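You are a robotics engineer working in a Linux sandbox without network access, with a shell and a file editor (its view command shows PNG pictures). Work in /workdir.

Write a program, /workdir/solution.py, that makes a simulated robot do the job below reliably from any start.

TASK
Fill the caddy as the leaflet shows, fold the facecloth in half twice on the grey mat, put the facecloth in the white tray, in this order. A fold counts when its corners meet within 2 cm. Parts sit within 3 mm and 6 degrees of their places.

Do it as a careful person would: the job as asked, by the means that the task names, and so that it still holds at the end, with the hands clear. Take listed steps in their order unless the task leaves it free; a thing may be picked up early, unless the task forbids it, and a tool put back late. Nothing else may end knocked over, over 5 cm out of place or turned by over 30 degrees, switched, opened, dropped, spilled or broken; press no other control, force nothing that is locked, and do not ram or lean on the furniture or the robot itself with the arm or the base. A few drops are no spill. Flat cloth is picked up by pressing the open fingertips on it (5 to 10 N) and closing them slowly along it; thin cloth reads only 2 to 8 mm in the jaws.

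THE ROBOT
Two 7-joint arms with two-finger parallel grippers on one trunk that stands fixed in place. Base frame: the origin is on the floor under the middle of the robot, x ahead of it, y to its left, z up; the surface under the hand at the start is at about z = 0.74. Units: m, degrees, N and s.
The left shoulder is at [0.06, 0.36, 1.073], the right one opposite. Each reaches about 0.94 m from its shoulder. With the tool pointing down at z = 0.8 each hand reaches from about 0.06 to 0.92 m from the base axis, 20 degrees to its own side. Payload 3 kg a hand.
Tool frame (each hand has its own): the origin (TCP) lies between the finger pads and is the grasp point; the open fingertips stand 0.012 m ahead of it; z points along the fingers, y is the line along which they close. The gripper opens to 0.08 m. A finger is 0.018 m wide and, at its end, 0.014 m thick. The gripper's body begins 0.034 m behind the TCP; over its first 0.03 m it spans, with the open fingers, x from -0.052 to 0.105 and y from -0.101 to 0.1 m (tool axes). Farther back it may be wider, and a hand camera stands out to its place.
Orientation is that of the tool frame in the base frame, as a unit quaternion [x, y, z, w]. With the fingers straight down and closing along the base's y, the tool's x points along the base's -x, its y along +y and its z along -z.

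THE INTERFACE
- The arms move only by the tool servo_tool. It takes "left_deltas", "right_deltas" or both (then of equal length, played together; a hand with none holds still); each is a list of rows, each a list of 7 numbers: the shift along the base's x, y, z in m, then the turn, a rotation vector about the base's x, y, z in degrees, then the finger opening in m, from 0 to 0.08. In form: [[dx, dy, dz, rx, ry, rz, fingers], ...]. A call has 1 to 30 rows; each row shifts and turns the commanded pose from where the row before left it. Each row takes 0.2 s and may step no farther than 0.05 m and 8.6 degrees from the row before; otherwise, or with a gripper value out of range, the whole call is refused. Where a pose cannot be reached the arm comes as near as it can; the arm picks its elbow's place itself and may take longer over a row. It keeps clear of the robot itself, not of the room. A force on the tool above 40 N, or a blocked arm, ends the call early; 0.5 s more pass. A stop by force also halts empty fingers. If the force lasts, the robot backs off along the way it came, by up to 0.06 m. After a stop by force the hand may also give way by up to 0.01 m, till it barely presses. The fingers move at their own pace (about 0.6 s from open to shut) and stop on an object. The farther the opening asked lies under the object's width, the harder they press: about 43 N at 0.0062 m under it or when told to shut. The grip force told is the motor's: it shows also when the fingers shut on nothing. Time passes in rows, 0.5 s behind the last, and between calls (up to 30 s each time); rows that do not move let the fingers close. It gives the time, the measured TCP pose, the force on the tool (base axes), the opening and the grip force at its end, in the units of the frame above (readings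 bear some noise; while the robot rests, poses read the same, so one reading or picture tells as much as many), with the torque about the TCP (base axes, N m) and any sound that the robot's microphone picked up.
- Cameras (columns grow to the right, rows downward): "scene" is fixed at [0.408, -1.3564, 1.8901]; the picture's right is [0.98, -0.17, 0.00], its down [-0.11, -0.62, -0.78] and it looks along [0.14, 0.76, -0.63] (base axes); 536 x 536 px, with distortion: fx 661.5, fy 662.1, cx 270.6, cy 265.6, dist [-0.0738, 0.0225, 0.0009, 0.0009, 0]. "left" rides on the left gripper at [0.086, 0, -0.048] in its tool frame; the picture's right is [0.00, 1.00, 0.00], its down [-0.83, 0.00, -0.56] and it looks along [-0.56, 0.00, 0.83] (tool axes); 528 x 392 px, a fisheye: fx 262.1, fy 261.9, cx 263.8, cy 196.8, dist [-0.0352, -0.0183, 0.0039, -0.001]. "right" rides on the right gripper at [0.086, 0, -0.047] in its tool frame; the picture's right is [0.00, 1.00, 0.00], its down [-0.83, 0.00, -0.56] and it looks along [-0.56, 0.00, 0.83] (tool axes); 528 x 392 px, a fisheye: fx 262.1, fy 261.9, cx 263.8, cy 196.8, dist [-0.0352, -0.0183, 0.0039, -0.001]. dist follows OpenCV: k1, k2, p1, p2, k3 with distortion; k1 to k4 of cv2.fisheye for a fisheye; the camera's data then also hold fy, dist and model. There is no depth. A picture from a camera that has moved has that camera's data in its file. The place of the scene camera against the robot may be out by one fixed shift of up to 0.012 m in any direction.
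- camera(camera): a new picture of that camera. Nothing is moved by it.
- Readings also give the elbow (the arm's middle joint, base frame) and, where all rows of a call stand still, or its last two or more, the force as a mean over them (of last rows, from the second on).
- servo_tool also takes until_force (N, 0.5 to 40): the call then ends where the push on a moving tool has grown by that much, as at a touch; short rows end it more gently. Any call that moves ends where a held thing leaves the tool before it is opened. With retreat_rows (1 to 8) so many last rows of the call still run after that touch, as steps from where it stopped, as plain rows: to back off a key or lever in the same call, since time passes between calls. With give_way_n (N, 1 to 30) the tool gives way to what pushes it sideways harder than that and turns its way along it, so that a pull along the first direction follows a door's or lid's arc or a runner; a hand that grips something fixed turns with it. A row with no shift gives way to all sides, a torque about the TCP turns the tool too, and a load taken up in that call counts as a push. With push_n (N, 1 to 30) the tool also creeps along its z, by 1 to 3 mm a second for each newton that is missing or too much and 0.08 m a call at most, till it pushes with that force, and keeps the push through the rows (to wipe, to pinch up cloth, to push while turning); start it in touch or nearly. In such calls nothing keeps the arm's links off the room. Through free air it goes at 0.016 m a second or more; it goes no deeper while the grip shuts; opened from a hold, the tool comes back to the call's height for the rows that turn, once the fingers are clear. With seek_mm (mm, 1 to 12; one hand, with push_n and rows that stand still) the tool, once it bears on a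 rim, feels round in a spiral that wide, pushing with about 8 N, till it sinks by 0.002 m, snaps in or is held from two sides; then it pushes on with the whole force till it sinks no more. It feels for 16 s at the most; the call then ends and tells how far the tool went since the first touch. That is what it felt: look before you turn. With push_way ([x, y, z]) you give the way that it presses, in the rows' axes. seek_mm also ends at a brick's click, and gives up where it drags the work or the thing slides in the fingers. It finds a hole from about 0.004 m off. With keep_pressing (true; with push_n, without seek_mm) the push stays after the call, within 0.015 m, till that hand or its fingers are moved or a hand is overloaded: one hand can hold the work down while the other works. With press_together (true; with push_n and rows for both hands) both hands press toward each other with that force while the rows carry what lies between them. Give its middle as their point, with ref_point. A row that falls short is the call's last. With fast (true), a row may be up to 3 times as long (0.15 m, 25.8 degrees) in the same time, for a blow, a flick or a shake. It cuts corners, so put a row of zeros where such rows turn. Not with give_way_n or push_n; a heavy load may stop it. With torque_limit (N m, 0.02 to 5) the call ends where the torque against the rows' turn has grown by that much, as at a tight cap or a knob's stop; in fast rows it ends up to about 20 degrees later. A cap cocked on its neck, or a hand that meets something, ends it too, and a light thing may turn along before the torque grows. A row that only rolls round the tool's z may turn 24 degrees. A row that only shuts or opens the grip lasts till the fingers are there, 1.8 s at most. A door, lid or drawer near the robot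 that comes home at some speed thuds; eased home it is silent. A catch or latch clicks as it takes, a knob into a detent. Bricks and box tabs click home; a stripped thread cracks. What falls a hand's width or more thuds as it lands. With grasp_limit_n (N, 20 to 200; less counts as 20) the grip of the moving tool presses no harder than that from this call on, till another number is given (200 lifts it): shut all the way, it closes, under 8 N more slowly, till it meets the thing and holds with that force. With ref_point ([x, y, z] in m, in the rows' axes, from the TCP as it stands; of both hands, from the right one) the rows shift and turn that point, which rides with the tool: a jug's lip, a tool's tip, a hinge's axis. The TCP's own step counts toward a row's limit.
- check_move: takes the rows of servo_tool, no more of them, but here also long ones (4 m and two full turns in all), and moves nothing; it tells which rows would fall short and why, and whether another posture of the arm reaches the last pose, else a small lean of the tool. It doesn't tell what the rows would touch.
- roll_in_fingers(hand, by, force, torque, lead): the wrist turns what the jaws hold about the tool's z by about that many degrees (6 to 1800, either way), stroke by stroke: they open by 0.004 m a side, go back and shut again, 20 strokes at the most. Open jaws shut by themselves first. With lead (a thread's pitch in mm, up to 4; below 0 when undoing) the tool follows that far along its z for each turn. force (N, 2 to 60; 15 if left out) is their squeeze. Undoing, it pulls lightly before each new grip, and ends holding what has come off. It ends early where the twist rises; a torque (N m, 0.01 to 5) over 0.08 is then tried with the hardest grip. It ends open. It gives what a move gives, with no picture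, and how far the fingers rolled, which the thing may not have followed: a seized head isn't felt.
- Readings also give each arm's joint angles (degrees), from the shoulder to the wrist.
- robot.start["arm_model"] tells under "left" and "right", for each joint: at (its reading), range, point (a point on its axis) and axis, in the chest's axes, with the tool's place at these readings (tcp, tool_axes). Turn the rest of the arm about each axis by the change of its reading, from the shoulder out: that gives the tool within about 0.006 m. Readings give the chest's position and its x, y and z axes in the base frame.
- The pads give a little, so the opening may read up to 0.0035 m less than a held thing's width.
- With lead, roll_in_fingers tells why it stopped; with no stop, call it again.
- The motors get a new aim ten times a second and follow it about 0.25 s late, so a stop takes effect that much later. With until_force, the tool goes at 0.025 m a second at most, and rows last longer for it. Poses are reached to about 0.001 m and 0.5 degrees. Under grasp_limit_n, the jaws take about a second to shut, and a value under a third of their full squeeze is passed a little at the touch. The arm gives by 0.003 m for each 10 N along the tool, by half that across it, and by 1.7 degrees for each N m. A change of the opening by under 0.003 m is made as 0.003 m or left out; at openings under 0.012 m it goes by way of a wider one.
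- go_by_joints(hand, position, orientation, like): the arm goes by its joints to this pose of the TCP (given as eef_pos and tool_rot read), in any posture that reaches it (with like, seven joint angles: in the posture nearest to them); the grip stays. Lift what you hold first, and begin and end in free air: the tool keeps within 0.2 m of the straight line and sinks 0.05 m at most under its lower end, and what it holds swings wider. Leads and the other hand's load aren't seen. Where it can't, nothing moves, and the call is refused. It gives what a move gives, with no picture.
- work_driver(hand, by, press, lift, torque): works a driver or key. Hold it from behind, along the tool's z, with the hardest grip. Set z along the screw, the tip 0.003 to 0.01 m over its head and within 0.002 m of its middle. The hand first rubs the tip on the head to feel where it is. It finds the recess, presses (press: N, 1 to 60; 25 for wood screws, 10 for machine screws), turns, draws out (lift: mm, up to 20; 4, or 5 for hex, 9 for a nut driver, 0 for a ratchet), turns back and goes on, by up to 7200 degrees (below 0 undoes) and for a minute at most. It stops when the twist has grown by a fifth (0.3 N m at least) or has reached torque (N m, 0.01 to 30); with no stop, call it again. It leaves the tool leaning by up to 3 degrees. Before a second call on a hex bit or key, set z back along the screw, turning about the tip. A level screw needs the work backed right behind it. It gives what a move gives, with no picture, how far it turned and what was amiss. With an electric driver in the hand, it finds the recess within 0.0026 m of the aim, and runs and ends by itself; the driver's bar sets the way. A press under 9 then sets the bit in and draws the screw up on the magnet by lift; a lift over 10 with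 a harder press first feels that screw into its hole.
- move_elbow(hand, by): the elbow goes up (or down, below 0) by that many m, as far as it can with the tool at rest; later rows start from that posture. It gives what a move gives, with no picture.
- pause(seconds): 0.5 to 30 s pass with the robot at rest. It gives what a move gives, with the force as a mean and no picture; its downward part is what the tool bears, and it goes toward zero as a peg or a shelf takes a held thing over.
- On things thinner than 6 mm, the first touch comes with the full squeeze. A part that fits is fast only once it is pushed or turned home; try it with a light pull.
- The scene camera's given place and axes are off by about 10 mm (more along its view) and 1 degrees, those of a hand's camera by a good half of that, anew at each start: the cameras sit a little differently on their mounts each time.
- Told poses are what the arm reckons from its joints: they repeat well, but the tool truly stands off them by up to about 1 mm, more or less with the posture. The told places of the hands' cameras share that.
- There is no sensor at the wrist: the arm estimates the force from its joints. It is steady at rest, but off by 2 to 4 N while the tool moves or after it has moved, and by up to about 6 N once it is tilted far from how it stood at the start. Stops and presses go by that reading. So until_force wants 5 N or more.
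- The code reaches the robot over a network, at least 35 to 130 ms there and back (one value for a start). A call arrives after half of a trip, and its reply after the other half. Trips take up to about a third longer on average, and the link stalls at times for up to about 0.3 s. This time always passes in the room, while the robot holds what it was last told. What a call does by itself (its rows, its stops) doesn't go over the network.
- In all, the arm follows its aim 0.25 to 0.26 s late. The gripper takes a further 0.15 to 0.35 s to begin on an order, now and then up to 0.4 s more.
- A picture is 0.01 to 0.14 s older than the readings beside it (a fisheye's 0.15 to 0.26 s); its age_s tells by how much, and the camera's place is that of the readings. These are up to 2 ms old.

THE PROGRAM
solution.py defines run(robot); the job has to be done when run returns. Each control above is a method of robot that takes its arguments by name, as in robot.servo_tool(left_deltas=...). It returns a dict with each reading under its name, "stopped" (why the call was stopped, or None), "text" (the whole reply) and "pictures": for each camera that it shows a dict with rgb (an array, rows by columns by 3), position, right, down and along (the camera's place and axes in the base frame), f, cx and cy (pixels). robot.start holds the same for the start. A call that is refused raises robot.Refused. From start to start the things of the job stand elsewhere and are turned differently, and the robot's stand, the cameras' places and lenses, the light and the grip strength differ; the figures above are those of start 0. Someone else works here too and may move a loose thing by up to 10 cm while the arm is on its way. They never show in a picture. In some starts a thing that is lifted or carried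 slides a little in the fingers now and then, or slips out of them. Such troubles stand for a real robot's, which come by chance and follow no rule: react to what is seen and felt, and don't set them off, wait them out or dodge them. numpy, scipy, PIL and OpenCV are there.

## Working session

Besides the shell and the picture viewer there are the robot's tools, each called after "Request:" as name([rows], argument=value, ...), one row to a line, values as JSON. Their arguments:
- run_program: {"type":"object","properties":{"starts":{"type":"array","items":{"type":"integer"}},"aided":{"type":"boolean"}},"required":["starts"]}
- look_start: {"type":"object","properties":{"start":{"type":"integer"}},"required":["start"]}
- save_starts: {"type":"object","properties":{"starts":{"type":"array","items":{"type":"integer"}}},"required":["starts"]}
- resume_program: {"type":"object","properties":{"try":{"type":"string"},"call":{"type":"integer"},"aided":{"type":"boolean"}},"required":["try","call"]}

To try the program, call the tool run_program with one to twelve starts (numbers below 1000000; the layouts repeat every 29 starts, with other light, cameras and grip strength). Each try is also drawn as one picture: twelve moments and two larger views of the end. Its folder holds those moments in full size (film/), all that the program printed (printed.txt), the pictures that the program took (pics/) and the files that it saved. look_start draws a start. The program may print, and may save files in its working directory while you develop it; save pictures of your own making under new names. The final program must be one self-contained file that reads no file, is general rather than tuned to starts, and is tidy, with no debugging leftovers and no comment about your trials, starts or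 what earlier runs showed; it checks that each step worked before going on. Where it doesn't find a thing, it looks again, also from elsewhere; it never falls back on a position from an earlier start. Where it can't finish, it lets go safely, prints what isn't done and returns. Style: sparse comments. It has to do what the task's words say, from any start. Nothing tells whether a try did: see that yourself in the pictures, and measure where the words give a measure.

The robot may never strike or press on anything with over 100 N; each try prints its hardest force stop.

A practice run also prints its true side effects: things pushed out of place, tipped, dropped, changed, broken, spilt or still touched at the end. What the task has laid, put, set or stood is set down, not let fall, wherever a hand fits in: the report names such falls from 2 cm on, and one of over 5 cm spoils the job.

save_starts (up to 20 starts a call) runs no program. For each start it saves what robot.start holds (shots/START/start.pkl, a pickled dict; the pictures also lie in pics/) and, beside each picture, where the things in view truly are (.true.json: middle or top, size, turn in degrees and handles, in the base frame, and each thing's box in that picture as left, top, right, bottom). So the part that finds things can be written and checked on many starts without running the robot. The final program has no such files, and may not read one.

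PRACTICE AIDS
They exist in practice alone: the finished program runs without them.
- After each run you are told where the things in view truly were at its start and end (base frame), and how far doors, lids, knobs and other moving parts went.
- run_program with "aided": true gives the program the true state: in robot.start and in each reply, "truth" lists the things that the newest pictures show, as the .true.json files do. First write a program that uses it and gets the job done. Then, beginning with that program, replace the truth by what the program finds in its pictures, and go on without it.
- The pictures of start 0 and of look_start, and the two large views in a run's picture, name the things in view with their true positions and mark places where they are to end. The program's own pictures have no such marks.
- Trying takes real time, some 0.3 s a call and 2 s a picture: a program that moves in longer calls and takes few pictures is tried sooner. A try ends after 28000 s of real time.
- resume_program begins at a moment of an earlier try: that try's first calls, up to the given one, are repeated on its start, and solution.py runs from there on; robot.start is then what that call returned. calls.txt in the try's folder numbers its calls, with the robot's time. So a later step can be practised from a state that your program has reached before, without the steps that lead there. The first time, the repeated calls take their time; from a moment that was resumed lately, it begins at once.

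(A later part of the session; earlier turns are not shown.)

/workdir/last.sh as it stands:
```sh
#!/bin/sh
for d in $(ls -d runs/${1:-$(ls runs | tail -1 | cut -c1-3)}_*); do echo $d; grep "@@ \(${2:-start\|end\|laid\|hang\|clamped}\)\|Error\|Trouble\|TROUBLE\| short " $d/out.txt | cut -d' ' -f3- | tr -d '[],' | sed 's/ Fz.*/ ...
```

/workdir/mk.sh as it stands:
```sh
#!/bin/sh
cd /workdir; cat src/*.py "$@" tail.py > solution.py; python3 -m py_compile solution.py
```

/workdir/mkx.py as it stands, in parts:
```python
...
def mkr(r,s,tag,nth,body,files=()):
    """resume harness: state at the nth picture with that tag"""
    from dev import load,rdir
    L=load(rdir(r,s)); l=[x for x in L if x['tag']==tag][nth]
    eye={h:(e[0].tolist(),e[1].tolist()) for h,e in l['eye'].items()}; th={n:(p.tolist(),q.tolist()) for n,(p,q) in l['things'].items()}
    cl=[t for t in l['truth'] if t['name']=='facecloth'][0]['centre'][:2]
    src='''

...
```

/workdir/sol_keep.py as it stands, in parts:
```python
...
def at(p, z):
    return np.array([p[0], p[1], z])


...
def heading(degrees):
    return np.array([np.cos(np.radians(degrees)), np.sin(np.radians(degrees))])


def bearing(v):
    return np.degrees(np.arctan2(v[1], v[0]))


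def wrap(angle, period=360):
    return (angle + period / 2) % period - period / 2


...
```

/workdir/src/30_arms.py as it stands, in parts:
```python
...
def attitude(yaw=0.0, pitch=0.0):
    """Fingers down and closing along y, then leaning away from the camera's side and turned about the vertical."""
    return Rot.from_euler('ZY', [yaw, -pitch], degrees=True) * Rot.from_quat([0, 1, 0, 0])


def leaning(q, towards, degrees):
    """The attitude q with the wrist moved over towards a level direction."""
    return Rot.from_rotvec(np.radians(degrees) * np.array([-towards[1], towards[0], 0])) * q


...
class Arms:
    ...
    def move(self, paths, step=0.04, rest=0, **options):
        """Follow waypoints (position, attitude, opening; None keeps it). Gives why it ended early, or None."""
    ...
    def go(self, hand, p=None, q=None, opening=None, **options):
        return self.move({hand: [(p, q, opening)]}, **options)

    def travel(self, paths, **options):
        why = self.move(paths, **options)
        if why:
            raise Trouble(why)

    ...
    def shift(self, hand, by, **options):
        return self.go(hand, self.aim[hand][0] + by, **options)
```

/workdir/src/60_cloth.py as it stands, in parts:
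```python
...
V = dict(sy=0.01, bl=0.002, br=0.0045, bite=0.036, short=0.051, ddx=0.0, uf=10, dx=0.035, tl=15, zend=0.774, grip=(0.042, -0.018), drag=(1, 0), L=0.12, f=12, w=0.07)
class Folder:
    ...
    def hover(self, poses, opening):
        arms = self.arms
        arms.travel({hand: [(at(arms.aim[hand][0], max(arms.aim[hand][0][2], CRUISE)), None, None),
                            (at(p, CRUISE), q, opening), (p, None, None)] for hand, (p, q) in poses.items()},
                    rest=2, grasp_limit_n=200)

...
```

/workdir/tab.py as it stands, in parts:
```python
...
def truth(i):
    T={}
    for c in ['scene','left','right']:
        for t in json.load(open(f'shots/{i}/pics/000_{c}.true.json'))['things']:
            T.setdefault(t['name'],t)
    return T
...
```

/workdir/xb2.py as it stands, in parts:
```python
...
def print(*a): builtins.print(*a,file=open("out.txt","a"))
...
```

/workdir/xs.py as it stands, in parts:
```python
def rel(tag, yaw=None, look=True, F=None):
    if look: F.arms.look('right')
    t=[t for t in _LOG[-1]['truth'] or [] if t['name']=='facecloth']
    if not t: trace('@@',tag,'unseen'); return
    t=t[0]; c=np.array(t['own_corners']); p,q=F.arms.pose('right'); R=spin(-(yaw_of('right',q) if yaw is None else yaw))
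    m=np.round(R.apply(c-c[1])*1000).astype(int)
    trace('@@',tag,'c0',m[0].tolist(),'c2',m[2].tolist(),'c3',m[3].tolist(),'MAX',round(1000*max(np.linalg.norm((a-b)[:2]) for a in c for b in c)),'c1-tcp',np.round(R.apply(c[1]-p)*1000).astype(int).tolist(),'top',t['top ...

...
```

```bash
cd /workdir; cat sc.py; ls runs | cut -c1-3 | uniq -c | tail -14 | tr '\n' ' '; for r in 064 065 066 067; do python3 sc.py $r 2>/dev/null | cut -c1-230; done
```

```text
import glob,sys,re,numpy as np
for r in sys.argv[1:]:
  for d in sorted(glob.glob(f'runs/{int(r):03d}_*'),key=lambda d:int(d.split('start')[1])):
    o=d.split('/')[1].replace('_start',':')
    for l in open(d+'/out.txt'):
        w=l.split()
        if len(w)<2: continue
        if w[1]=='VAR': o+=' '+re.sub(r'drag:\(.*?\),L:[0-9.]*','',w[2]).replace('0.','.')
        if w[1]=='holds': o+=' op'+','.join('%.1f'%(1000*x) for x in eval(''.join(w[2:])))
        if w[1]=='outline': P=np.array(eval(l[l.index('[['):l.index(']]')+2]))
        if w[1]=='way': o+=' '+''.join(w[2:])
        if w[1]=='##' and w[2]!='0':
            c=np.array(eval(l[l.index('[['):l.index(']]')+2]))
            if w[2]=='1': o+=' |1 L%d,%d R%d,%d'%(*(c[3]-c[0]),*(c[2]-c[1]))
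            else:
                k=np.argmin(np.linalg.norm(P-c.mean(0),axis=1)); e=P[k]-P[k-1]+P[(k+1)%4]-P[k-2]; a=np.round(np.arctan2(e[1],e[0])/np.pi*180/15)*15 if k!=2 else 0
                a=np.radians(a); R=np.array([[np.cos(a),-np.sin(a)],[np.sin(a),np.cos(a)]]); m=np.round((c-c[1])@R).astype(int)
                o+=' |2 c0(%d,%d) c2(%d,%d) c3(%d,%d) MAX %.0f top %s'%(*m[0],*m[2],*m[3],max(np.linalg.norm(a-b) for a in c for b in c),w[-2][2:])
        if (w[1]=='TROUBLE' and 'facecloth' in l) or 'Error' in l or 'Trouble:' in l or 'Refused' in l: o+=' !!'+l.strip()[-60:]
    print(o)
      1 058       1 059       1 060       3 061       6 062       6 063       9 064       1 065       1 066      10 067       1 068       1 069       1 070       1 071 064:61 {bite:.036,short:.048,grip:(0,-.006),} op6.7,7.0 |1 L2,-3 R13,-3 op8.1 |2 c0(3,-2) c2(14,-3) c3(7,-17) MAX 18 top 781 op21.1 [(11,3),(11,0)] |2 c0(5,4) c2(15,2) c3(12,-11) MAX 17 top 802 !!<run_path>.Trouble: the facecloth 
064:63 {bite:.036,short:.048,grip:(.042,-.018),} op4.6,4.6 |1 L3,-3 R9,-3 op6.8 |2 c0(6,68) c2(9,-3) c3(-3,47) MAX 71 top 791 op12.5 [(22,0),(22,0)] |2 c0(42,54) c2(9,-8) c3(28,39) MAX 70 top 806 !!<run_path>.Trouble: the faceclot
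064:65 {bite:.036,short:.048,grip:(-.04,-.004),} op5.9,4.3 |1 L3,-4 R13,-4 op6.9 |2 c0(3,2) c2(14,-3) c3(3,-14) MAX 16 top 788 op6.9 !!150.2 TROUBLE not all layers of the facecloth were caught |2 c0(-1,3) c2(14,-2) c3(0,-12) MAX 1
064:67 {bite:.032,short:.042,grip:(0,-.006),} op6.1,7.4 |1 L1,-3 R12,-3 op6.5 |2 c0(-7,21) c2(11,-1) c3(3,-7) MAX 30 top 789 op23.8 [(16,0),(16,0)] |2 c0(-10,7) c2(11,6) c3(3,-9) MAX 21 top 813 !!<run_path>.Trouble: the facecloth 
064:74 {bite:.032,short:.042,grip:(.042,-.018),} op6.6,6.6 |1 L3,-3 R12,-3 op6.6 |2 c0(0,16) c2(12,-3) c3(6,-8) MAX 25 top 787 op20.3 !!ValueError: cannot convert float NaN to integer
064:77 {bite:.032,short:.042,grip:(-.04,-.004),} op6.3,6.6 |1 L3,-3 R13,-3 op6.3 |2 c0(-3,12) c2(13,-2) c3(7,-12) MAX 26 top 785 op18.9 [(-11,9),(-11,0)] |2 c0(9,13) c2(12,-8) c3(7,-12) MAX 25 top 788 !!<run_path>.Trouble: the fac
064:82 {bite:.036,short:.048,grip:(0,-.006),,br:.001} op6.1,6.3 |1 L5,-3 R13,-3 op7.6 |2 c0(0,-4) c2(13,-1) c3(3,-19) MAX 21 top 79 op20.5 [(0,0),(0,0)] |2 c0(4,9) c2(13,6) c3(5,-9) MAX 18 top 807 !!<run_path>.Trouble: the faceclo
064:83 {bite:.036,short:.048,grip:(.042,-.018),,br:.001} op6.1,6.5 |1 L6,-3 R15,-3 op7.5 |2 c0(3,1) c2(15,-2) c3(7,-13) MAX 15 top 79 op17.0 [(14,0),(14,0)] |2 c0(8,9) c2(19,6) c3(15,-2) MAX 20 top 782
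064:85 {bite:.036,short:.048,grip:(-.04,-.004),,br:.001} op7.3,7.0 |1 L3,-2 R15,-2 op7.8 |2 c0(4,67) c2(14,-2) c3(0,45) MAX 70 top 791 op9.5 !!161.8 TROUBLE not all layers of the facecloth were caught |2 c0(4,66) c2(14,-3) c3(-5,4
067:90 {bl:.005,br:.007} op6.5,7.5 |1 L0,-6 R6,-5 op7.1 |2 c0(-6,2) c2(7,-5) c3(-3,-9) MAX 15 top 787 op16.7 [(-79,0),(-79,0)] |2 c0(13,1) c2(25,-5) c3(18,-8) MAX 25 top 799
067:92 {bl:.007,br:.007,bite:.04,short:.056,w:.06} op7.0,7.7 |1 L1,-5 R8,-3 op7.4 |2 c0(-8,5) c2(8,-4) c3(-6,-7) MAX 18 top 787 op15.7 [(22,0),(22,0)] |2 c0(0,8) c2(11,-2) c3(1,-12) MAX 20 top 798 !!<run_path>.Trouble: the faceclo
067:94 {bl:.005,br:.0045,bite:.044,short:.061,uf:6} op4.3,4.7 |1 L3,-3 R16,-3 op9.4 |2 c0(3,20) c2(15,-3) c3(5,2) MAX 26 top 783 op15.3 [(165,33),(164,0)] |2 c0(42,-4) c2(46,-25) c3(41,-20) MAX 52 top 785 !!<run_path>.Trouble: the
067:96 {bl:.007,br:.009,w:.06} op6.0,6.3 |1 L2,-19 R-29,-18 op7.2 |2 c0(-23,-8) c2(-26,-19) c3(-16,-6) MAX 32 top 782 op18.6 [(16,0),(16,0)] |2 c0(-17,-18) c2(-17,-28) c3(-14,-12) MAX 33 top 778
067:100 {bl:.005,br:.007,bite:.04,short:.056,uf:6} op6.0,6.7 |1 L2,-4 R7,-4 op7.6 |2 c0(-9,-4) c2(6,-3) c3(-8,-16) MAX 19 top 786 op18.6 [(-10,0),(-10,0)] |2 c0(-5,-1) c2(8,-2) c3(-9,-13) MAX 20 top 795 !!<run_path>.Trouble: the f
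067:103 {bl:.007,br:.007,bite:.044,short:.061} op5.9,7.4 |1 L4,-4 R10,-4 op7.2 |2 c0(-3,8) c2(11,-4) c3(2,-10) MAX 19 top 781 op18.2 [(18,0),(18,0)] |2 c0(-3,9) c2(11,2) c3(6,-7) MAX 18 top 78
067:106 {bl:.005,br:.0045,uf:6} op6.5,6.8 |1 L2,-1 R11,-2 op6.2 |2 c0(-2,4) c2(12,-1) c3(1,-12) MAX 16 top 791 op18.7 [(-11,0),(-11,0)] |2 c0(11,-21) c2(19,-27) c3(6,-37) MAX 37 top 781
067:111 {bl:.007,br:.009,bite:.04,short:.056} op6.2,4.2 |1 L4,-20 R-29,-18 op7.3 |2 c0(-19,-3) c2(-27,-20) c3(-14,-3) MAX 34 top 785 op16.7 [(0,0),(0,0)] |2 c0(-22,-8) c2(-22,-25) c3(-18,-7) MAX 33 top 786
067:112 {bl:.005,br:.007,bite:.044,short:.061,w:.06} op6.0,6.9 |1 L2,-4 R11,-4 op6.3 |2 c0(-3,9) c2(11,-3) c3(1,-9) MAX 18 top 782 op16.5 [(13,0),(13,0)] |2 c0(-1,9) c2(13,3) c3(9,-5) MAX 17 top 781
067:114 {bl:.007,br:.007} op4.3,4.3 |1 L4,-4 R15,-3 op6.7 |2 c0(4,10) c2(14,-3) c3(9,-4) MAX 16 top 79 op15.8 [(-90,0),(-90,0)] !!<run_path>.Trouble: the facecloth was not found
```

```bash
cd /workdir; cat tab.py | head -20; python3 -c "
from tab import truth
import numpy as np
for s in range(29):
    t=truth(s); tr=t['tray']; m=t['mat']
    p=np.array(tr['top'][:2]); q=np.array((m.get('top') or m.get('centre'))[:2])
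    print(s, q, p, np.round(p-q,2), [v for k,v in tr.items() if 'turn' in k or 'yaw' in k], round(np.hypot(*(p-(0.06,-0.36))),3))
"
```

```text
import json,glob,pickle,numpy as np
def truth(i):
    T={}
    for c in ['scene','left','right']:
        for t in json.load(open(f'shots/{i}/pics/000_{c}.true.json'))['things']:
            T.setdefault(t['name'],t)
    return T
if __name__=='__main__':
  for i in range(31):
    T=truth(i)
    d=pickle.load(open(f'shots/{i}/start.pkl','rb'))
    print(i,'L',d['left_eef_pos'],'R',d['right_eef_pos'])
    s=''
    for n,t in T.items():
        p=t.get('centre',t.get('top'))
        s+=f" {n.split()[-1][:5]}({p[0]:.2f},{p[1]:.2f},{t.get('yaw',0):.0f})"
    print(s)
  import collections
  S=collections.defaultdict(set)
  for i in range(31):Traceback (most recent call last):
  File "<string>", line 5, in <module>
    t=truth(s); tr=t['tray']; m=t['mat']
                                ~^^^^^^^
KeyError: 'mat'
```

```bash
cd /workdir; cat runs/071*/out.txt | cut -c1-200 | tail -32; cat t35.py; cat xc.py | tail -12; cat src/55_outline.py
```

```text
122.8   pic 0 call 2 outline 
122.8 outline 2 [[536.6, -78.4], [537.1, -231.1], [673.9, -226.7], [689.0, -77.8]] [144.6 151. ] -0.927
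122.8 ## 2 [[664, -208], [667, -216], [678, -220], [669, -226]] top 0.781 0.28
122.8 @@ start c0 [-3, 8, 22] c2 [11, -4, 5] c3 [2, -10, 13] MAX 19 c1-tcp [73, -66, -187] top 0.781 0.28 op 0.08 Fz -1.4 pic 0
122.8 TRIAL {'fn': 'tow', 'by': (0, 0.04)}
137.4   pic 1 call 8 rel 
137.4 @@ clamped c0 [-2, 10, 22] c2 [11, -3, 5] c3 [2, -10, 13] MAX 20 c1-tcp [55, -106, -23] top 0.78 0.24 op 0.014 Fz 4.1 pic 1
141.3   pic 2 call 10 rel 
141.3 @@ laid c0 [-3, 10, 25] c2 [11, -3, 5] c3 [4, -10, 12] MAX 21 c1-tcp [59, -108, -21] top 0.781 0.25 op 0.014 Fz 4.4 pic 2
152.9   pic 3 call 14 trials 
152.9 @@ end c0 [-2, 10, 23] c2 [11, -4, 5] c3 [3, -10, 12] MAX 21 c1-tcp [68, -75, -186] top 0.778 0.27 op 0.08 Fz -3.0 pic 3
154.6   pic 4 call 16 outline 
154.6 outline 2 [[534.8, -50.2], [538.7, -204.0], [674.2, -197.9], [686.0, -51.6]] [143.4 150.1] -0.311
154.6 ## 2 [[665, -178], [667, -188], [678, -192], [670, -198]] top 0.778 0.27
154.6 TRIAL {'ty': -180}
168.9   pic 5 call 22 rel 
168.9 @@ clamped c0 [-1, 12, 24] c2 [10, -4, 5] c3 [2, -10, 12] MAX 22 c1-tcp [57, -105, -22] top 0.783 0.24 op 0.014 Fz 4.5 pic 5
174.8   pic 6 call 24 rel 
174.8 @@ hang c0 [-5, 10, 19] c2 [11, 0, 5] c3 [5, -9, 12] MAX 21 c1-tcp [83, -61, -70] top 0.829 0.2 op 0.012 Fz -2.8 pic 6
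181.6   pic 7 call 26 rel 
181.6 @@ hang c0 [-2, 16, 22] c2 [10, -2, 5] c3 [2, -7, 11] MAX 24 c1-tcp [66, -97, -72] top 0.831 0.23 op 0.012 Fz -2.3 pic 7
186.3   pic 8 call 28 rel 
186.3 @@ laid c0 [-2, 27, 20] c2 [12, 1, 5] c3 [3, 0, 13] MAX 29 c1-tcp [66, -115, -24] top 0.787 0.25 op 0.012 Fz 3.2 pic 8
193.4   pic 9 call 32 trials 
193.4 @@ end c0 [0, 26, 20] c2 [12, 0, 5] c3 [2, -1, 13] MAX 28 c1-tcp [52, -79, -182] top 0.785 0.28 op 0.08 Fz 0.1 pic 9
from dev import *
ims=[];lab=[]
for a in sys.argv[2:]:
    r,s,tag=a.split(':'); L=load(rdir(r,int(s)))
    l=L[int(tag)] if tag.lstrip('-').isdigit() else [x for x in L if x['tag']==tag][0]
    ims.append(np.ascontiguousarray(l['pic']['rgb'][::-1,::-1,::-1][40:,90:440])); lab.append(a[:9])
mont(ims,min(4,len(ims)),'v/m.png',float(sys.argv[1]),lab)
    if not t: return
    t=t[0]; c=np.array(t['own_corners'])[:,:2]
    trace('##',tag,np.round(c*1000).astype(int).tolist(),'top',t['top_z'],t['lies_open'])
def run(robot):
    b=Bench(Arms(robot))
    for h,(e,t) in {'left': ([0.002353489729199277, 0.001044074097082949, -0.0012602382326588717, -0.006231366189569819, 0.007578151384879968, 0.015627777768079738], [0.1608595848083496, -0.11525273323059082, 5.0472564697265625]), 'right': ([0.0015993419553756267, 0.0004802518548909227, -0.0004447962486307123, 0.004621436850269057, 0.0032028622840198527, -0.00652828681741777], [0.16328167915344238, -0.04965043067932129, 5.1198344230651855])}.items(): b.arms.eyes[h].error=np.array(e); b.arms.eyes[h].table=np.array(t)
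    for n,(p,q) in {'bottle': ([0.8404670718371501, 0.384826234300339, 0.74], [0.0, 0.0, 0.0038971021044657567, 0.9999924062687613]), 'jar': ([0.8117150770971722, 0.49152600616441977, 0.74], [0.0, 0.0, 0.028083898167989625, 0.9996055695441528]), 'block': ([0.7485164751884608, 0.399614435465701, 0.74], [0.0, 0.0, 0.030667746383393382, 0.9995296340438156]), 'tub': ([0.5631702284706089, 0.35401584194145796, 0.74], [0.0, 0.0, 0.034790059210838255, 0.9993946426612994]), 'bowl': ([0.5773771814700455, 0.5022686932117952, 0.74], [0.0, 0.0, 0.18488114909405748, 0.9827608868436213]), 'dropper': ([0.6191821456894723, 0.29331218259224606, 0.74], [0.0, 0.0, 0.0075516847169759945, 0.9999714856224329]), 'brush': ([0.5956508346629774, 0.14899968512736164, 0.74], [0.0, 0.0, 0.8720708578125796, 0.48937962662337275]), 'lid': ([0.5938535166197367, -0.41627278817369545, 0.74], [0.0, 0.0, 0.06087705410982801, 0.9981452721337256]), 'caddy': ([0.751771046429163, 0.22120889096503954, 0.74], [0.0, 0.0, 0.7226821257795628, 0.6911805444880029]), 'mat': ([0.6955532341770582, -0.06106267631974885, 0.74], [0.0, 0.0, -0.00012590776140833918, 0.9999999920736178]), 'tray': ([0.7882441861683889, -0.3843277170122383, 0.74], [0.0, 0.0, 0.15970931971666907, 0.9871640862570107])}.items(): b.things[n].p=np.array(p); b.things[n].q=Rot.from_quat(q); b.found.add(n)
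    F=Folder(b); F.centre=np.array([0.605, -0.148]); F.folds=1
    body(F)

TRIALS=[dict(fn='tow',by=(0,0.04)),dict(ty=-180)]
body=trials


class Patch:
    """The outline of the cloth from above: its corners near left, near right, far right and far left."""

    def __init__(self, corners):
        self.corners = np.array(corners, float)
        near_left, near_right, far_right, far_left = self.corners
        self.middle = self.corners.mean(0)
        self.ends = {'left': (near_left + far_left) / 2, 'right': (near_right + far_right) / 2}
        ahead, across = (far_left + far_right - near_left - near_right) / 2, self.ends['left'] - self.ends['right']
        self.size = np.linalg.norm([ahead, across], axis=1)
        self.yaw = bearing(ahead + across[::-1] * [1, -1])
        self.ahead, self.left = heading(self.yaw), heading(self.yaw + 90)
        self.sides = np.linalg.norm(self.corners - np.roll(self.corners, 1, axis=0), axis=1)


def cloth_seen(view, points, z):
    """For points on a level: how surely a view shows cloth there, and whether it shows them at all."""
    uv = view.project(np.concatenate([points, np.full(points.shape[:-1] + (1,), z)], -1))
    return sample(view.share['cloth'] + view.share['violet'], uv), sample(view.clear, uv, cv2.INTER_NEAREST) > 0


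def rough_patch(views, centre, z):
    """The box round the largest stretch of cloth near a point, or None."""
    steps = np.arange(-0.32, 0.32, 0.004)
    points = np.stack(np.meshgrid(steps, steps), -1) + centre[:2]
    shares, seen = np.array([cloth_seen(view, points, z) for view in views]).swapaxes(0, 1)
    mask = ((shares * seen).sum(0) > 0.5 * seen.sum(0)).astype(np.uint8)
    count, labels, stats, _ = cv2.connectedComponentsWithStats(cv2.morphologyEx(mask, cv2.MORPH_OPEN, np.ones((5, 5))))
    if count < 2 or stats[1:, -1].max() < 500:
        return None
    middle, size, turn = cv2.minAreaRect(points[labels == 1 + stats[1:, -1].argmax()].astype(np.float32))
    corners = cv2.boxPoints((middle, size, turn))
    return Patch(corners[np.argsort((bearing((corners - middle).T) - 90) % 360)])


def corner_seen(view, guess, outward, z):
    """The tip of the cloth's outline near a point, or None if the view doesn't show one there."""
    steps = np.arange(-0.022, 0.022, 0.0005)
    for _ in range(3):
        points = np.stack(np.meshgrid(steps, steps), -1) + guess
        share, seen = cloth_seen(view, points, z)
        cloth = points[cv2.morphologyEx((share > 0.5).astype(np.uint8), cv2.MORPH_OPEN, np.ones((3, 3))) > 0]
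        if len(cloth) < 250:
            guess = guess - 0.015 * outward
            continue
        guess, before = cloth[np.argsort(cloth @ outward)[-200:]].mean(0) + 0.0035 * outward, guess
        if np.linalg.norm(guess - before) < 0.008:
            return guess if seen.mean() > 0.95 else None
    return None


def traced_patch(patch, views, heights):
    """The outline with each corner where the nearest of the views shows it, and how many corners were seen."""
    corners, count = patch.corners.copy(), 0
    for k, (guess, z) in enumerate(zip(patch.corners, heights)):
        for view in sorted(views, key=lambda view: np.linalg.norm(view.tool[0][:2] - guess)):
            tip = corner_seen(view, guess, heading(patch.yaw + 135 + 90 * k), z)
            if tip is not None:
                corners[k], count = tip, count + 1
                break
    return Patch(corners), count
```

```bash
cd /workdir; python3 -c "
from tab import truth
import numpy as np
for s in range(29):
    t=truth(s); tr=t['tray']; m=[v for k,v in t.items() if 'mat' in k][0]
    p=np.array(tr['top'][:2]); q=np.array((m.get('top') or m.get('centre'))[:2])
    print(s, np.round(q,2), np.round(p,2), np.round(p-q,2), round(tr['yaw']), round(np.hypot(*(p-(0.06,-0.36))),3), end=' | ' if s%2==0 else '\n')
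"; python3 t35.py 0.8 71:103:6 71:103:7 71:103:8 71:103:9
```

```text
0 [ 0.7  -0.06] [ 0.74 -0.39] [ 0.04 -0.33] -90 0.677 | 1 [ 0.7  -0.06] [ 0.7  -0.37] [ 0.01 -0.31] -90 0.644
2 [ 0.7  -0.01] [ 0.72 -0.34] [ 0.03 -0.33] -88 0.66 | 3 [ 0.7  -0.11] [ 0.82 -0.44] [ 0.13 -0.33] -79 0.766
4 [ 0.74 -0.06] [ 0.89 -0.38] [ 0.15 -0.32] -60 0.832 | 5 [0.7  0.04] [ 0.77 -0.32] [ 0.08 -0.36] -68 0.711
6 [ 0.7  -0.06] [ 0.76 -0.36] [ 0.07 -0.3 ] -92 0.703 | 7 [ 0.7  -0.16] [ 0.84 -0.49] [ 0.15 -0.33] -106 0.79
8 [0.74 0.04] [ 0.82 -0.29] [ 0.08 -0.33] -107 0.766 | 9 [ 0.7  -0.06] [ 0.74 -0.36] [ 0.04 -0.3 ] -74 0.679
10 [ 0.7  -0.06] [ 0.76 -0.41] [ 0.07 -0.35] -97 0.703 | 11 [0.7  0.04] [ 0.81 -0.3 ] [ 0.12 -0.34] -124 0.754
12 [ 0.7  -0.06] [ 0.78 -0.42] [ 0.09 -0.36] -84 0.725 | 13 [ 0.7  -0.06] [ 0.71 -0.36] [ 0.02 -0.3 ] -100 0.652
14 [ 0.7  -0.16] [ 0.83 -0.5 ] [ 0.14 -0.34] -96 0.784 | 15 [ 0.7  -0.06] [ 0.8  -0.42] [ 0.1  -0.36] -103 0.737
16 [ 0.7  -0.06] [ 0.79 -0.38] [ 0.09 -0.32] -72 0.728 | 17 [ 0.74 -0.01] [ 0.86 -0.31] [ 0.11 -0.3 ] -95 0.799
18 [ 0.7  -0.16] [ 0.73 -0.46] [ 0.03 -0.3 ] -97 0.677 | 19 [ 0.7  -0.16] [ 0.79 -0.47] [ 0.1  -0.31] -102 0.741
20 [0.74 0.04] [ 0.79 -0.31] [ 0.04 -0.35] -93 0.729 | 21 [ 0.7  -0.01] [ 0.74 -0.3 ] [ 0.05 -0.29] -89 0.684
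22 [ 0.7  -0.06] [ 0.83 -0.38] [ 0.14 -0.32] -127 0.772 | 23 [0.7  0.04] [ 0.81 -0.29] [ 0.11 -0.33] -118 0.752
24 [ 0.7  -0.11] [ 0.71 -0.4 ] [ 0.01 -0.29] -90 0.65 | 25 [ 0.7  -0.11] [ 0.73 -0.43] [ 0.04 -0.32] -77 0.675
26 [ 0.7  -0.01] [ 0.82 -0.36] [ 0.12 -0.35] -71 0.757 | 27 [0.7  0.04] [ 0.82 -0.25] [ 0.12 -0.29] -89 0.764
28 [ 0.7  -0.06] [ 0.79 -0.41] [ 0.09 -0.35] -65 0.73 | 
```

View /workdir/v/m.png

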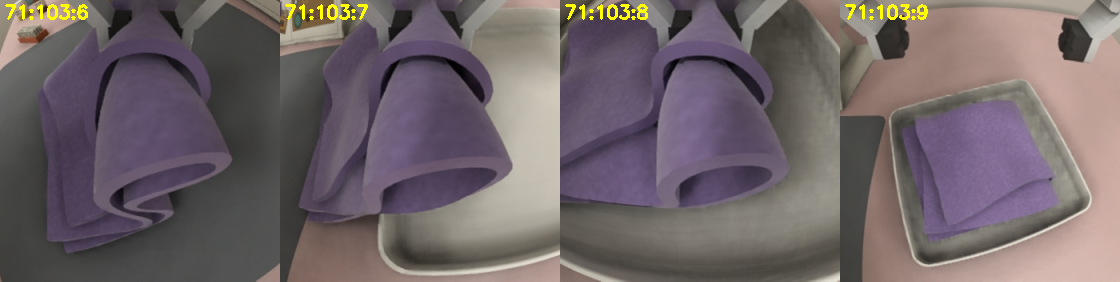

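```bash
cd /workdir; cat >> xs.py <<'E'


def tow2(F, patch, centre, yaw, floor):
    arms, left, bite = F.arms, patch.left, V['sb']
    edge = patch.ends['left'] + V['sx'] * patch.ahead
    openings = np.r_[np.arange(bite + 0.01, 0.02, -0.004), 0]
    sl = np.sin(np.radians(V['sl'])); h = patch.yaw + 90; hy = V['hy']
    pose = lambda h, lean: leaning(attitude(h + hy), heading(h), lean)
    def scooping(opening, rise=0.0):
        half = max(opening, 0.016) / 2
        return at(edge + left * (half + 0.012 * sl - bite), V['sz'] + 0.012 - sl * half + rise)
    F.hover({'right': (scooping(openings[0], 0.08), pose(h, V['sl']))}, openings[0])
    arms.travel({'right': [(scooping(openings[0], 0.04), None, None)]})
    arms.go('right', scooping(openings[0]), step=0.006, rest=2)
    arms.move({'right': [(scooping(now), None, then) for now, then in zip(openings, np.r_[openings[1:], 0])]}, rest=3)
    arms.go('right', opening=0, rest=2)
    if V['peek']: rel('clamped', patch.yaw, F=F)
    r = 0.042; c = scooping(0)[:2] - r * left; final = yaw + 90; d = heading(final); prof = np.array(V['prof'])
    way = [(at(c + r * left, prof[0, 1]), pose(h, prof[0, 2]), None)]
    for k in range(200):
        along = (c - centre) @ d
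        want = wrap(bearing(centre + d * (along + 0.05) - c) - h)
        if abs(want) > 90 and h > 0: want = -90
        elif along + r > prof[0, 0]: break
        h += np.clip(want, -6, 6); c = c + 0.004 * heading(h) * (1 + (abs(want) < 6))
        way.append((at(c + r * heading(h), prof[0, 1]), pose(h, prof[0, 2]), None))
    arms.travel({'right': way}, step=0.012, rest=1)
    if V['peek']: rel('hang', h - 90, F=F)
    for a, z, lean in prof[1:]:
        arms.travel({'right': [(at(centre + d * a, z), pose(final, lean), None)]}, step=V['ts'])
        if V['peek']: rel('laid', yaw, F=F)
    arms.go('right', opening=V['so'], rest=4)
    arms.shift('right', at(V['sout'] * d, 0.05), step=0.01)
    F.centre = centre

V.update(fn='tow2', ty=-180, ts=0.008)
E
cat > r1.py <<'E'
import sys
from mkx import mkr
mkr(67,103,'outline',2,'\nTRIALS=%s\nbody=trials\n'%sys.argv[1],['xs.py'])
E
python3 r1.py "[dict(prof=[(-0.12,0.815,-10),(0.0,0.815,-10),(0.035,0.78,-10),(0.045,0.77,-10)])]"
```

```text
resume at 56
```

Request:
resume_program(try="067_start103", call=56, aided=true)

```text
start 103: the program ran to its end; ended at 162 s after 21 calls; force stops 0; side effects: none; picture: runs/072_start103/film.png
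truly, at the start (base frame, m): manicure caddy middle [0.752, 0.221, 0.752], turned 92.0 degrees; hand mist bottle middle [0.841, 0.385, 0.783], turned 78.0 degrees; cotton pad jar middle [0.812, 0.491, 0.765], turned -120.0 degrees; buffer block middle [0.749, 0.4, 0.782], turned 4.0 degrees; hand balm tub middle [0.564, 0.354, 0.766], turned 49.0 degrees; finger bowl middle [0.578, 0.503, 0.757], turned -29.0 degrees; cuticle oil dropper middle [0.62, 0.294, 0.775], turned -128.0 degrees; scrubbing brush middle [0.598, 0.151, 0.752], turned 126.0 degrees; wooden jar lid middle [0.593, -0.416, 0.753], turned -78.0 degrees; facecloth middle [0.707, -0.082, 0.743], its own corners [[0.543, 0.056, 0.743], [0.579, -0.243, 0.743], [0.861, -0.215, 0.743], [0.826, 0.083, 0.744]], 100% lying open; grey mat top [0.695, -0.06, 0.74], turned -90.0 degrees; tray top [0.788, -0.383, 0.744], turned -72.0 degrees; white tray middle [0.788, -0.383, 0.755], turned -72.0 degrees
truly, at the end (base frame, m): manicure caddy middle [0.752, 0.221, 0.752], turned 92.0 degrees; hand mist bottle middle [0.841, 0.385, 0.783], turned 78.0 degrees; cotton pad jar middle [0.812, 0.491, 0.765], turned -120.0 degrees; buffer block middle [0.749, 0.4, 0.782], turned 4.0 degrees; hand balm tub middle [0.564, 0.354, 0.766], turned 49.0 degrees; finger bowl middle [0.578, 0.503, 0.757], turned -29.0 degrees; cuticle oil dropper middle [0.62, 0.294, 0.775], turned -128.0 degrees; scrubbing brush middle [0.598, 0.151, 0.752], turned 126.0 degrees; wooden jar lid middle [0.593, -0.416, 0.753], turned -78.0 degrees; facecloth middle [0.794, -0.384, 0.758], its own corners [[0.715, -0.349, 0.768], [0.712, -0.342, 0.747], [0.701, -0.342, 0.752], [0.705, -0.333, 0.759]], 27% lying open; grey mat top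 [0.695, -0.06, 0.74], turned -90.0 degrees; tray top [0.788, -0.383, 0.744], turned -72.0 degrees; white tray middle [0.788, -0.383, 0.755], turned -72.0 degrees
```

```bash
cd /workdir; ./last.sh; python3 r1.py "[dict(prof=[(-0.14,0.815,14),(-0.08,0.85,14),(-0.01,0.85,14),(0.03,0.79,14),(0.045,0.768,14)])]"
```

```text
runs/072_start103
start c0 -3 8 22 c2 11 -4 5 c3 2 -10 13 MAX 19 c1-tcp 73 -66 -187 top 0.781 0.28 op 0.08
clamped c0 -2 9 22 c2 11 -4 5 c3 2 -10 13 MAX 19 c1-tcp 55 -105 -23 top 0.781 0.24 op 0.014
hang c0 -2 4 21 c2 11 -2 5 c3 4 -11 12 MAX 16 c1-tcp 67 -69 -69 top 0.826 0.2 op 0.012
laid c0 1 4 20 c2 10 -3 5 c3 4 -12 12 MAX 16 c1-tcp 61 -76 -68 top 0.83 0.19 op 0.012
laid c0 -1 7 22 c2 10 -3 5 c3 5 -11 12 MAX 19 c1-tcp 60 -94 -33 top 0.795 0.22 op 0.012
laid c0 0 9 22 c2 11 -3 5 c3 5 -10 12 MAX 19 c1-tcp 61 -95 -27 top 0.789 0.23 op 0.012
end c0 -1 8 21 c2 10 -3 5 c3 4 -11 12 MAX 19 c1-tcp 49 -60 -183 top 0.781 0.27 op 0.08
resume at 56
```

Request:
resume_program(try="067_start103", call=56, aided=true)

```text
start 103: the program ran to its end; ended at 164 s after 23 calls; force stops 0; side effects: none; picture: runs/073_start103/film.png
truly, at the start (base frame, m): manicure caddy middle [0.752, 0.221, 0.752], turned 92.0 degrees; hand mist bottle middle [0.841, 0.385, 0.783], turned 78.0 degrees; cotton pad jar middle [0.812, 0.491, 0.765], turned -120.0 degrees; buffer block middle [0.749, 0.4, 0.782], turned 4.0 degrees; hand balm tub middle [0.564, 0.354, 0.766], turned 49.0 degrees; finger bowl middle [0.578, 0.503, 0.757], turned -29.0 degrees; cuticle oil dropper middle [0.62, 0.294, 0.775], turned -128.0 degrees; scrubbing brush middle [0.598, 0.151, 0.752], turned 126.0 degrees; wooden jar lid middle [0.593, -0.416, 0.753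], turned -78.0 degrees; facecloth middle [0.707, -0.082, 0.743], its own corners [[0.543, 0.056, 0.743], [0.579, -0.243, 0.743], [0.861, -0.215, 0.743], [0.826, 0.083, 0.744]], 100% lying open; grey mat top [0.695, -0.06, 0.74], turned -90.0 degrees; tray top [0.788, -0.383, 0.744], turned -72.0 degrees; white tray middle [0.788, -0.383, 0.755], turned -72.0 degrees
truly, at the end (base frame, m): manicure caddy middle [0.752, 0.221, 0.752], turned 92.0 degrees; hand mist bottle middle [0.841, 0.385, 0.783], turned 78.0 degrees; cotton pad jar middle [0.812, 0.491, 0.765], turned -120.0 degrees; buffer block middle [0.749, 0.4, 0.782], turned 4.0 degrees; hand balm tub middle [0.564, 0.354, 0.766], turned 49.0 degrees; finger bowl middle [0.578, 0.503, 0.757], turned -29.0 degrees; cuticle oil dropper middle [0.62, 0.294, 0.775], turned -128.0 degrees; scrubbing brush middle [0.598, 0.151, 0.752], turned 126.0 degrees; wooden jar lid middle [0.593, -0.416, 0.753], turned -78.0 degrees; facecloth middle [0.789, -0.379, 0.758], its own corners [[0.71, -0.353, 0.769], [0.705, -0.337, 0.747], [0.695, -0.339, 0.752], [0.699, -0.329, 0.759]], 28% lying open; grey mat top [0.695, -0.06, 0.74], turned -90.0 degrees; tray top [0.788, -0.383, 0.744], turned -72.0 degrees; white tray middle [0.788, -0.383, 0.755], turned -72.0 degrees
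```

```bash
cd /workdir; ./last.sh
```

```text
runs/073_start103
start c0 -3 8 22 c2 11 -4 5 c3 2 -10 13 MAX 19 c1-tcp 73 -66 -187 top 0.781 0.28 op 0.08
clamped c0 -2 10 22 c2 11 -3 5 c3 2 -9 13 MAX 19 c1-tcp 55 -106 -23 top 0.78 0.25 op 0.014
hang c0 -5 7 18 c2 11 -1 5 c3 4 -9 12 MAX 18 c1-tcp 71 -80 -69 top 0.826 0.21 op 0.012
laid c0 -3 2 30 c2 9 -3 3 c3 3 -14 5 MAX 16 c1-tcp 70 -52 -107 top 0.864 0.17 op 0.012
laid c0 -1 8 23 c2 11 -2 4 c3 4 -12 8 MAX 20 c1-tcp 69 -50 -103 top 0.864 0.16 op 0.012
laid c0 -1 17 22 c2 10 -1 5 c3 4 -10 12 MAX 27 c1-tcp 71 -93 -43 top 0.804 0.23 op 0.012
laid c0 -1 16 23 c2 11 -2 5 c3 4 -10 12 MAX 26 c1-tcp 67 -104 -25 top 0.786 0.24 op 0.013
end c0 0 17 22 c2 10 -1 5 c3 3 -9 12 MAX 26 c1-tcp 55 -68 -184 top 0.781 0.28 op 0.08
```

```bash
cd /workdir; cat >> xs.py <<'E'


def hang(F, patch, centre, yaw, floor):
    arms, left, bite = F.arms, patch.left, V['sb']
    edge = patch.ends['left'] + V['sx'] * patch.ahead
    openings = np.r_[np.arange(bite + 0.01, 0.02, -0.004), 0]
    sl = np.sin(np.radians(V['sl'])); h = patch.yaw + 90; hy = V['hy']
    pose = lambda h, lean: leaning(attitude(h + hy), heading(h), lean)
    def scooping(opening, rise=0.0):
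        half = max(opening, 0.016) / 2
        return at(edge + left * (half + 0.012 * sl - bite), V['sz'] + 0.012 - sl * half + rise)
    F.hover({'right': (scooping(openings[0], 0.08), pose(h, V['sl']))}, openings[0])
    arms.travel({'right': [(scooping(openings[0], 0.04), None, None)]})
    arms.go('right', scooping(openings[0]), step=0.006, rest=2)
    arms.move({'right': [(scooping(now), None, then) for now, then in zip(openings, np.r_[openings[1:], 0])]}, rest=3)
    arms.go('right', opening=0, rest=2)
    final = yaw + 90; d = heading(final); prof = np.array(V['prof']); s = scooping(0)[:2]
    arms.travel({'right': [(at(s - left * 0.02, 0.815), pose(h, -10), None), (at(s - left * 0.07, 0.86), None, None), (at(s - left * 0.08, prof[0, 1]), pose(h, prof[0, 2]), None)]}, step=0.012, rest=1)
    arms.travel({'right': [(at(centre + d * prof[0, 0], prof[0, 1]), pose(final, prof[0, 2]), None)]}, step=0.015, rest=3)
    if V['peek']: rel('hang', yaw, F=F)
    arms.travel({'right': [(at(centre + d * a, z + floor - 0.744), pose(final, lean), None) for a, z, lean in prof[1:]]}, step=V['ts'])
    arms.go('right', opening=V['so'], rest=4)
    arms.shift('right', at(V['sout'] * d, 0.05), step=0.01)
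    F.centre = centre
E
python3 r1.py "[dict(fn='hang',by=(0,0.02),prof=[(-0.07,0.9,-10),(-0.06,0.865,-10),(-0.02,0.835,-10),(0.02,0.8,-10),(0.045,0.77,-10)]),dict(by=(0,-0.02)),dict()]"
```

```text
resume at 56
```

Request:
resume_program(try="067_start103", call=56, aided=true)

```text
start 103: the program ran to its end; ended at 242 s after 45 calls; force stops 0; side effects: none; picture: runs/074_start103/film.png
truly, at the start (base frame, m): manicure caddy middle [0.752, 0.221, 0.752], turned 92.0 degrees; hand mist bottle middle [0.841, 0.385, 0.783], turned 78.0 degrees; cotton pad jar middle [0.812, 0.491, 0.765], turned -120.0 degrees; buffer block middle [0.749, 0.4, 0.782], turned 4.0 degrees; hand balm tub middle [0.564, 0.354, 0.766], turned 49.0 degrees; finger bowl middle [0.578, 0.503, 0.757], turned -29.0 degrees; cuticle oil dropper middle [0.62, 0.294, 0.775], turned -128.0 degrees; scrubbing brush middle [0.598, 0.151, 0.752], turned 126.0 degrees; wooden jar lid middle [0.593, -0.416, 0.753], turned -78.0 degrees; facecloth middle [0.707, -0.082, 0.743], its own corners [[0.543, 0.056, 0.743], [0.579, -0.243, 0.743], [0.861, -0.215, 0.743], [0.826, 0.083, 0.744]], 100% lying open; grey mat top [0.695, -0.06, 0.74], turned -90.0 degrees; tray top [0.788, -0.383, 0.744], turned -72.0 degrees; white tray middle [0.788, -0.383, 0.755], turned -72.0 degrees
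truly, at the end (base frame, m): manicure caddy middle [0.752, 0.221, 0.752], turned 92.0 degrees; hand mist bottle middle [0.841, 0.385, 0.783], turned 78.0 degrees; cotton pad jar middle [0.812, 0.491, 0.765], turned -120.0 degrees; buffer block middle [0.749, 0.4, 0.782], turned 4.0 degrees; hand balm tub middle [0.564, 0.354, 0.766], turned 49.0 degrees; finger bowl middle [0.578, 0.503, 0.757], turned -29.0 degrees; cuticle oil dropper middle [0.62, 0.294, 0.775], turned -128.0 degrees; scrubbing brush middle [0.598, 0.151, 0.752], turned 126.0 degrees; wooden jar lid middle [0.593, -0.416, 0.753], turned -78.0 degrees; facecloth middle [0.798, -0.386, 0.757], its own corners [[0.716, -0.347, 0.767], [0.725, -0.364, 0.747], [0.706, -0.341, 0.747], [0.739, -0.3, 0.747]], 30% lying open; grey mat top [0.695, -0.06, 0.74], turned -90.0 degrees; tray top [0.788, -0.383, 0.744], turned -72.0 degrees; white tray middle [0.788, -0.383, 0.755], turned -72.0 degrees
```

```bash
cd /workdir; ./last.sh
```

```text
runs/074_start103
start c0 -3 8 22 c2 11 -4 5 c3 2 -10 13 MAX 19 c1-tcp 73 -66 -187 top 0.781 0.28 op 0.08
hang c0 -3 -49 28 c2 7 -13 1 c3 -2 -36 -3 MAX 49 c1-tcp 64 25 -124 top 0.915 0.11 op 0.013
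end c0 1 3 22 c2 9 -8 5 c3 -5 -32 3 MAX 36 c1-tcp 73 -47 -187 top 0.778 0.28 op 0.08
hang c0 11 -46 30 c2 16 -9 1 c3 -10 -41 -15 MAX 47 c1-tcp 54 19 -125 top 0.915 0.13 op 0.012
end c0 4 -13 21 c2 16 -12 3 c3 -15 -49 0 MAX 51 c1-tcp 69 -45 -188 top 0.775 0.29 op 0.08
hang c0 11 -31 27 c2 9 -9 -9 c3 -19 -55 -13 MAX 58 c1-tcp 48 11 -128 top 0.91 0.12 op 0.011
end c0 3 -19 20 c2 11 -28 0 c3 -33 -56 0 MAX 66 c1-tcp 44 -36 -183 top 0.783 0.3 op 0.08
```

```bash
cd /workdir; cat ed.py; grep -n "^def \|^class " src/10_shapes.py src/40_plan.py src/20_vision.py src/25_search.py; sed -n 1,60p src/10_shapes.py
```

```text
def sub(f,a,b,n=1):
    f='/workdir/src/'+f; s=open(f).read(); assert s.count(a)>=1,(f,a); open(f,'w').write(s.replace(a,b) if n==0 else s.replace(a,b,n))
def between(f,a,b,new):
    f='/workdir/src/'+f; s=open(f).read(); i=s.index(a); j=s.index(b,i) if b else len(s); open(f,'w').write(s[:i]+new+s[j:])
src/10_shapes.py:59:def unit(v):
src/10_shapes.py:63:def at(p, z):
src/10_shapes.py:67:def spin(degrees):
src/10_shapes.py:71:def heading(degrees):
src/10_shapes.py:75:def bearing(v):
src/10_shapes.py:79:def wrap(angle, period=360):
src/10_shapes.py:83:def section(size):
src/10_shapes.py:94:class Piece:
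src/10_shapes.py:101:class Thing:
src/40_plan.py:18:def hand_points(opening):
src/40_plan.py:33:def gap(points, things):
src/40_plan.py:51:class Pose(NamedTuple):
src/40_plan.py:58:def best_pose(hand, thing, grip, pitch, play, things, back):
src/40_plan.py:86:def plan_transfer(hand, thing, goals, things, back):
src/40_plan.py:99:def seat_of(name, caddy):
src/20_vision.py:8:def log_colour(rgb):
src/20_vision.py:13:def sample(image, uv, how=cv2.INTER_LINEAR):
src/20_vision.py:21:def box_corners(x, y, z):
src/20_vision.py:25:def finger_corners(opening, side):
src/20_vision.py:32:class Eye:
src/20_vision.py:45:class View:
src/20_vision.py:180:def support(thing, views, others=()):
src/20_vision.py:191:def fit(thing, views, slack, reaches=(6, 3, 2), others=(), eye=None, axes=Rot.identity()):
src/25_search.py:3:def probes(thing):
src/25_search.py:22:def spaced(ring, count):
src/25_search.py:28:def likeness(thing, views, places, q):
src/25_search.py:47:def grid(low, high, step, z=TABLE):
src/25_search.py:52:def search(thing, views, places, step, yaws=None):
src/25_search.py:64:def standing(thing, views, places, step, others=(), yaws=None):
src/25_search.py:80:def fallen(thing, views, centre, reach, others=(), guesses=()):
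src/25_search.py:100:def calibrate(eye, views, target, places, yaws, turns):
"""Fill the manicure caddy, fold the facecloth twice on the mat and lay it in the tray."""
from typing import NamedTuple

import cv2
import numpy as np
from scipy.optimize import least_squares
from scipy.spatial.transform import Rotation as Rot

TABLE = 0.74
HANDS = ('left', 'right')
SIDE = {'left': 1, 'right': -1}
UP = np.array([0.0, 0.0, 1.0])

# Mean and spread of log(R/G), log(B/G) and log brightness, relative to the table top.
COLOURS = {
    'pink': ((0.0, 0.0, -0.15), (0.04, 0.04, 0.45)),
    'white': ((-0.13, -0.03, 0.0), (0.04, 0.045, 0.45)),
    'grey': ((-0.19, 0.045, -0.6), (0.045, 0.04, 0.35)),
    'cloth': ((0.02, 0.33, -0.7), (0.05, 0.08, 0.45)),
    'violet': ((0.12, 0.56, -0.6), (0.07, 0.09, 0.6)),
    'blue': ((-0.48, 0.31, -0.55), (0.14, 0.08, 0.45)),
    'teal': ((-0.58, -0.05, -0.8), (0.16, 0.07, 0.6)),
    'wood': ((0.06, -0.39, -0.55), (0.05, 0.08, 0.5)),
    'yellow': ((0.04, -0.8, -0.6), (0.06, 0.2, 0.45)),
    'red': ((0.5, -0.39, -0.95), (0.08, 0.1, 0.45)),
    'amber': ((0.29, -0.28, -1.25), (0.08, 0.16, 0.35)),
    'black': ((-0.1, -0.03, -1.8), (0.12, 0.1, 0.4)),
}

# Pockets in the caddy's frame: u, v, size, depth (mm).
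POCKETS = {
    'bottle': (-85, 32, 30.7, 12), 'jar': (-22, 30, 50.8, 12), 'block': (40, 32, (25.8, 25.8), 16),
    'tub': (88, 32, 36.7, 12), 'bowl': (-75, -34, 46.4, 9), 'dropper': (-10, -36, 25.7, 12),
    'brush': (62, -34, (70.9, 25), 6),
}

# Convex pieces from the foot up: surface, z0, z1, size and, if it tapers, size at z1 (mm; a pair is a box).
SHAPES = {
    'bottle': [('blue', 1.1, 18.5, 29.9), ('white', 18.5, 45.3, 29.9), ('blue', 45.3, 55.4, 29.9),
               ('blue', 55.4, 62.6, 29.9, 19.2), ('white', 62.6, 83.6, 19.2), ('white', 83.6, 85.5, 19.2, 16)],
    'jar': [('glass', 0.2, 49.7, 49.7), ('cotton', 3, 31.7, 41.1), ('light', 31.7, 31.7, 41.1)],
    'block': [('violet', 0.8, 84.1, (25, 25)), ('top', 84.1, 84.1, (25, 25))],
    'tub': [('yellow', 0.7, 15.4, 36), ('white', 15.4, 37.4, 36.6), ('yellow', 37.4, 39.8, 36),
            ('white', 39.8, 50.6, 37.2), ('top', 50.6, 50.6, 37.2)],
    'bowl': [('glaze', 2.9, 14.3, 44.8), ('glaze', 14.3, 33.5, 44.8, 56), ('teal', 33.5, 33.5, 56),
             ('top', 35.5, 35.5, 52.3)],
    'dropper': [('amber', 2.3, 15.1, 25.3), ('label', 15.1, 35.1, 25.3), ('amber', 35.1, 43.8, 25.5, 15.5),
                ('black', 43.8, 53.6, 15.5), ('black', 53.6, 68.3, 9.4)],
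    'brush': [('red', 0.5, 12.3, (69.7, 23.4)), ('tufts', 12.3, 24, (64, 19))],
    'lid': [('wood', 0, 6.9, 43), ('wood', 6.9, 12.7, 51.8), ('top', 12.7, 12.7, 51.8), ('wood', 12.7, 25.7, 13.9),
            ('top', 25.7, 25.7, 13.9)],
    'caddy': [('wood', 1.8, 23.1, (235.2, 134.7))]
    + [('dark', 23.1, 23.1, size, size, (u, v)) for u, v, size, _ in POCKETS.values()],
    'mat': [('grey', 0, 0, (339.4, 359.1, 15))],
    'tray': [('white', 0, 28, (197, 197, 12), (200, 200, 12))],
}


def unit(v):
    return np.asarray(v, float) / np.linalg.norm(v)
```

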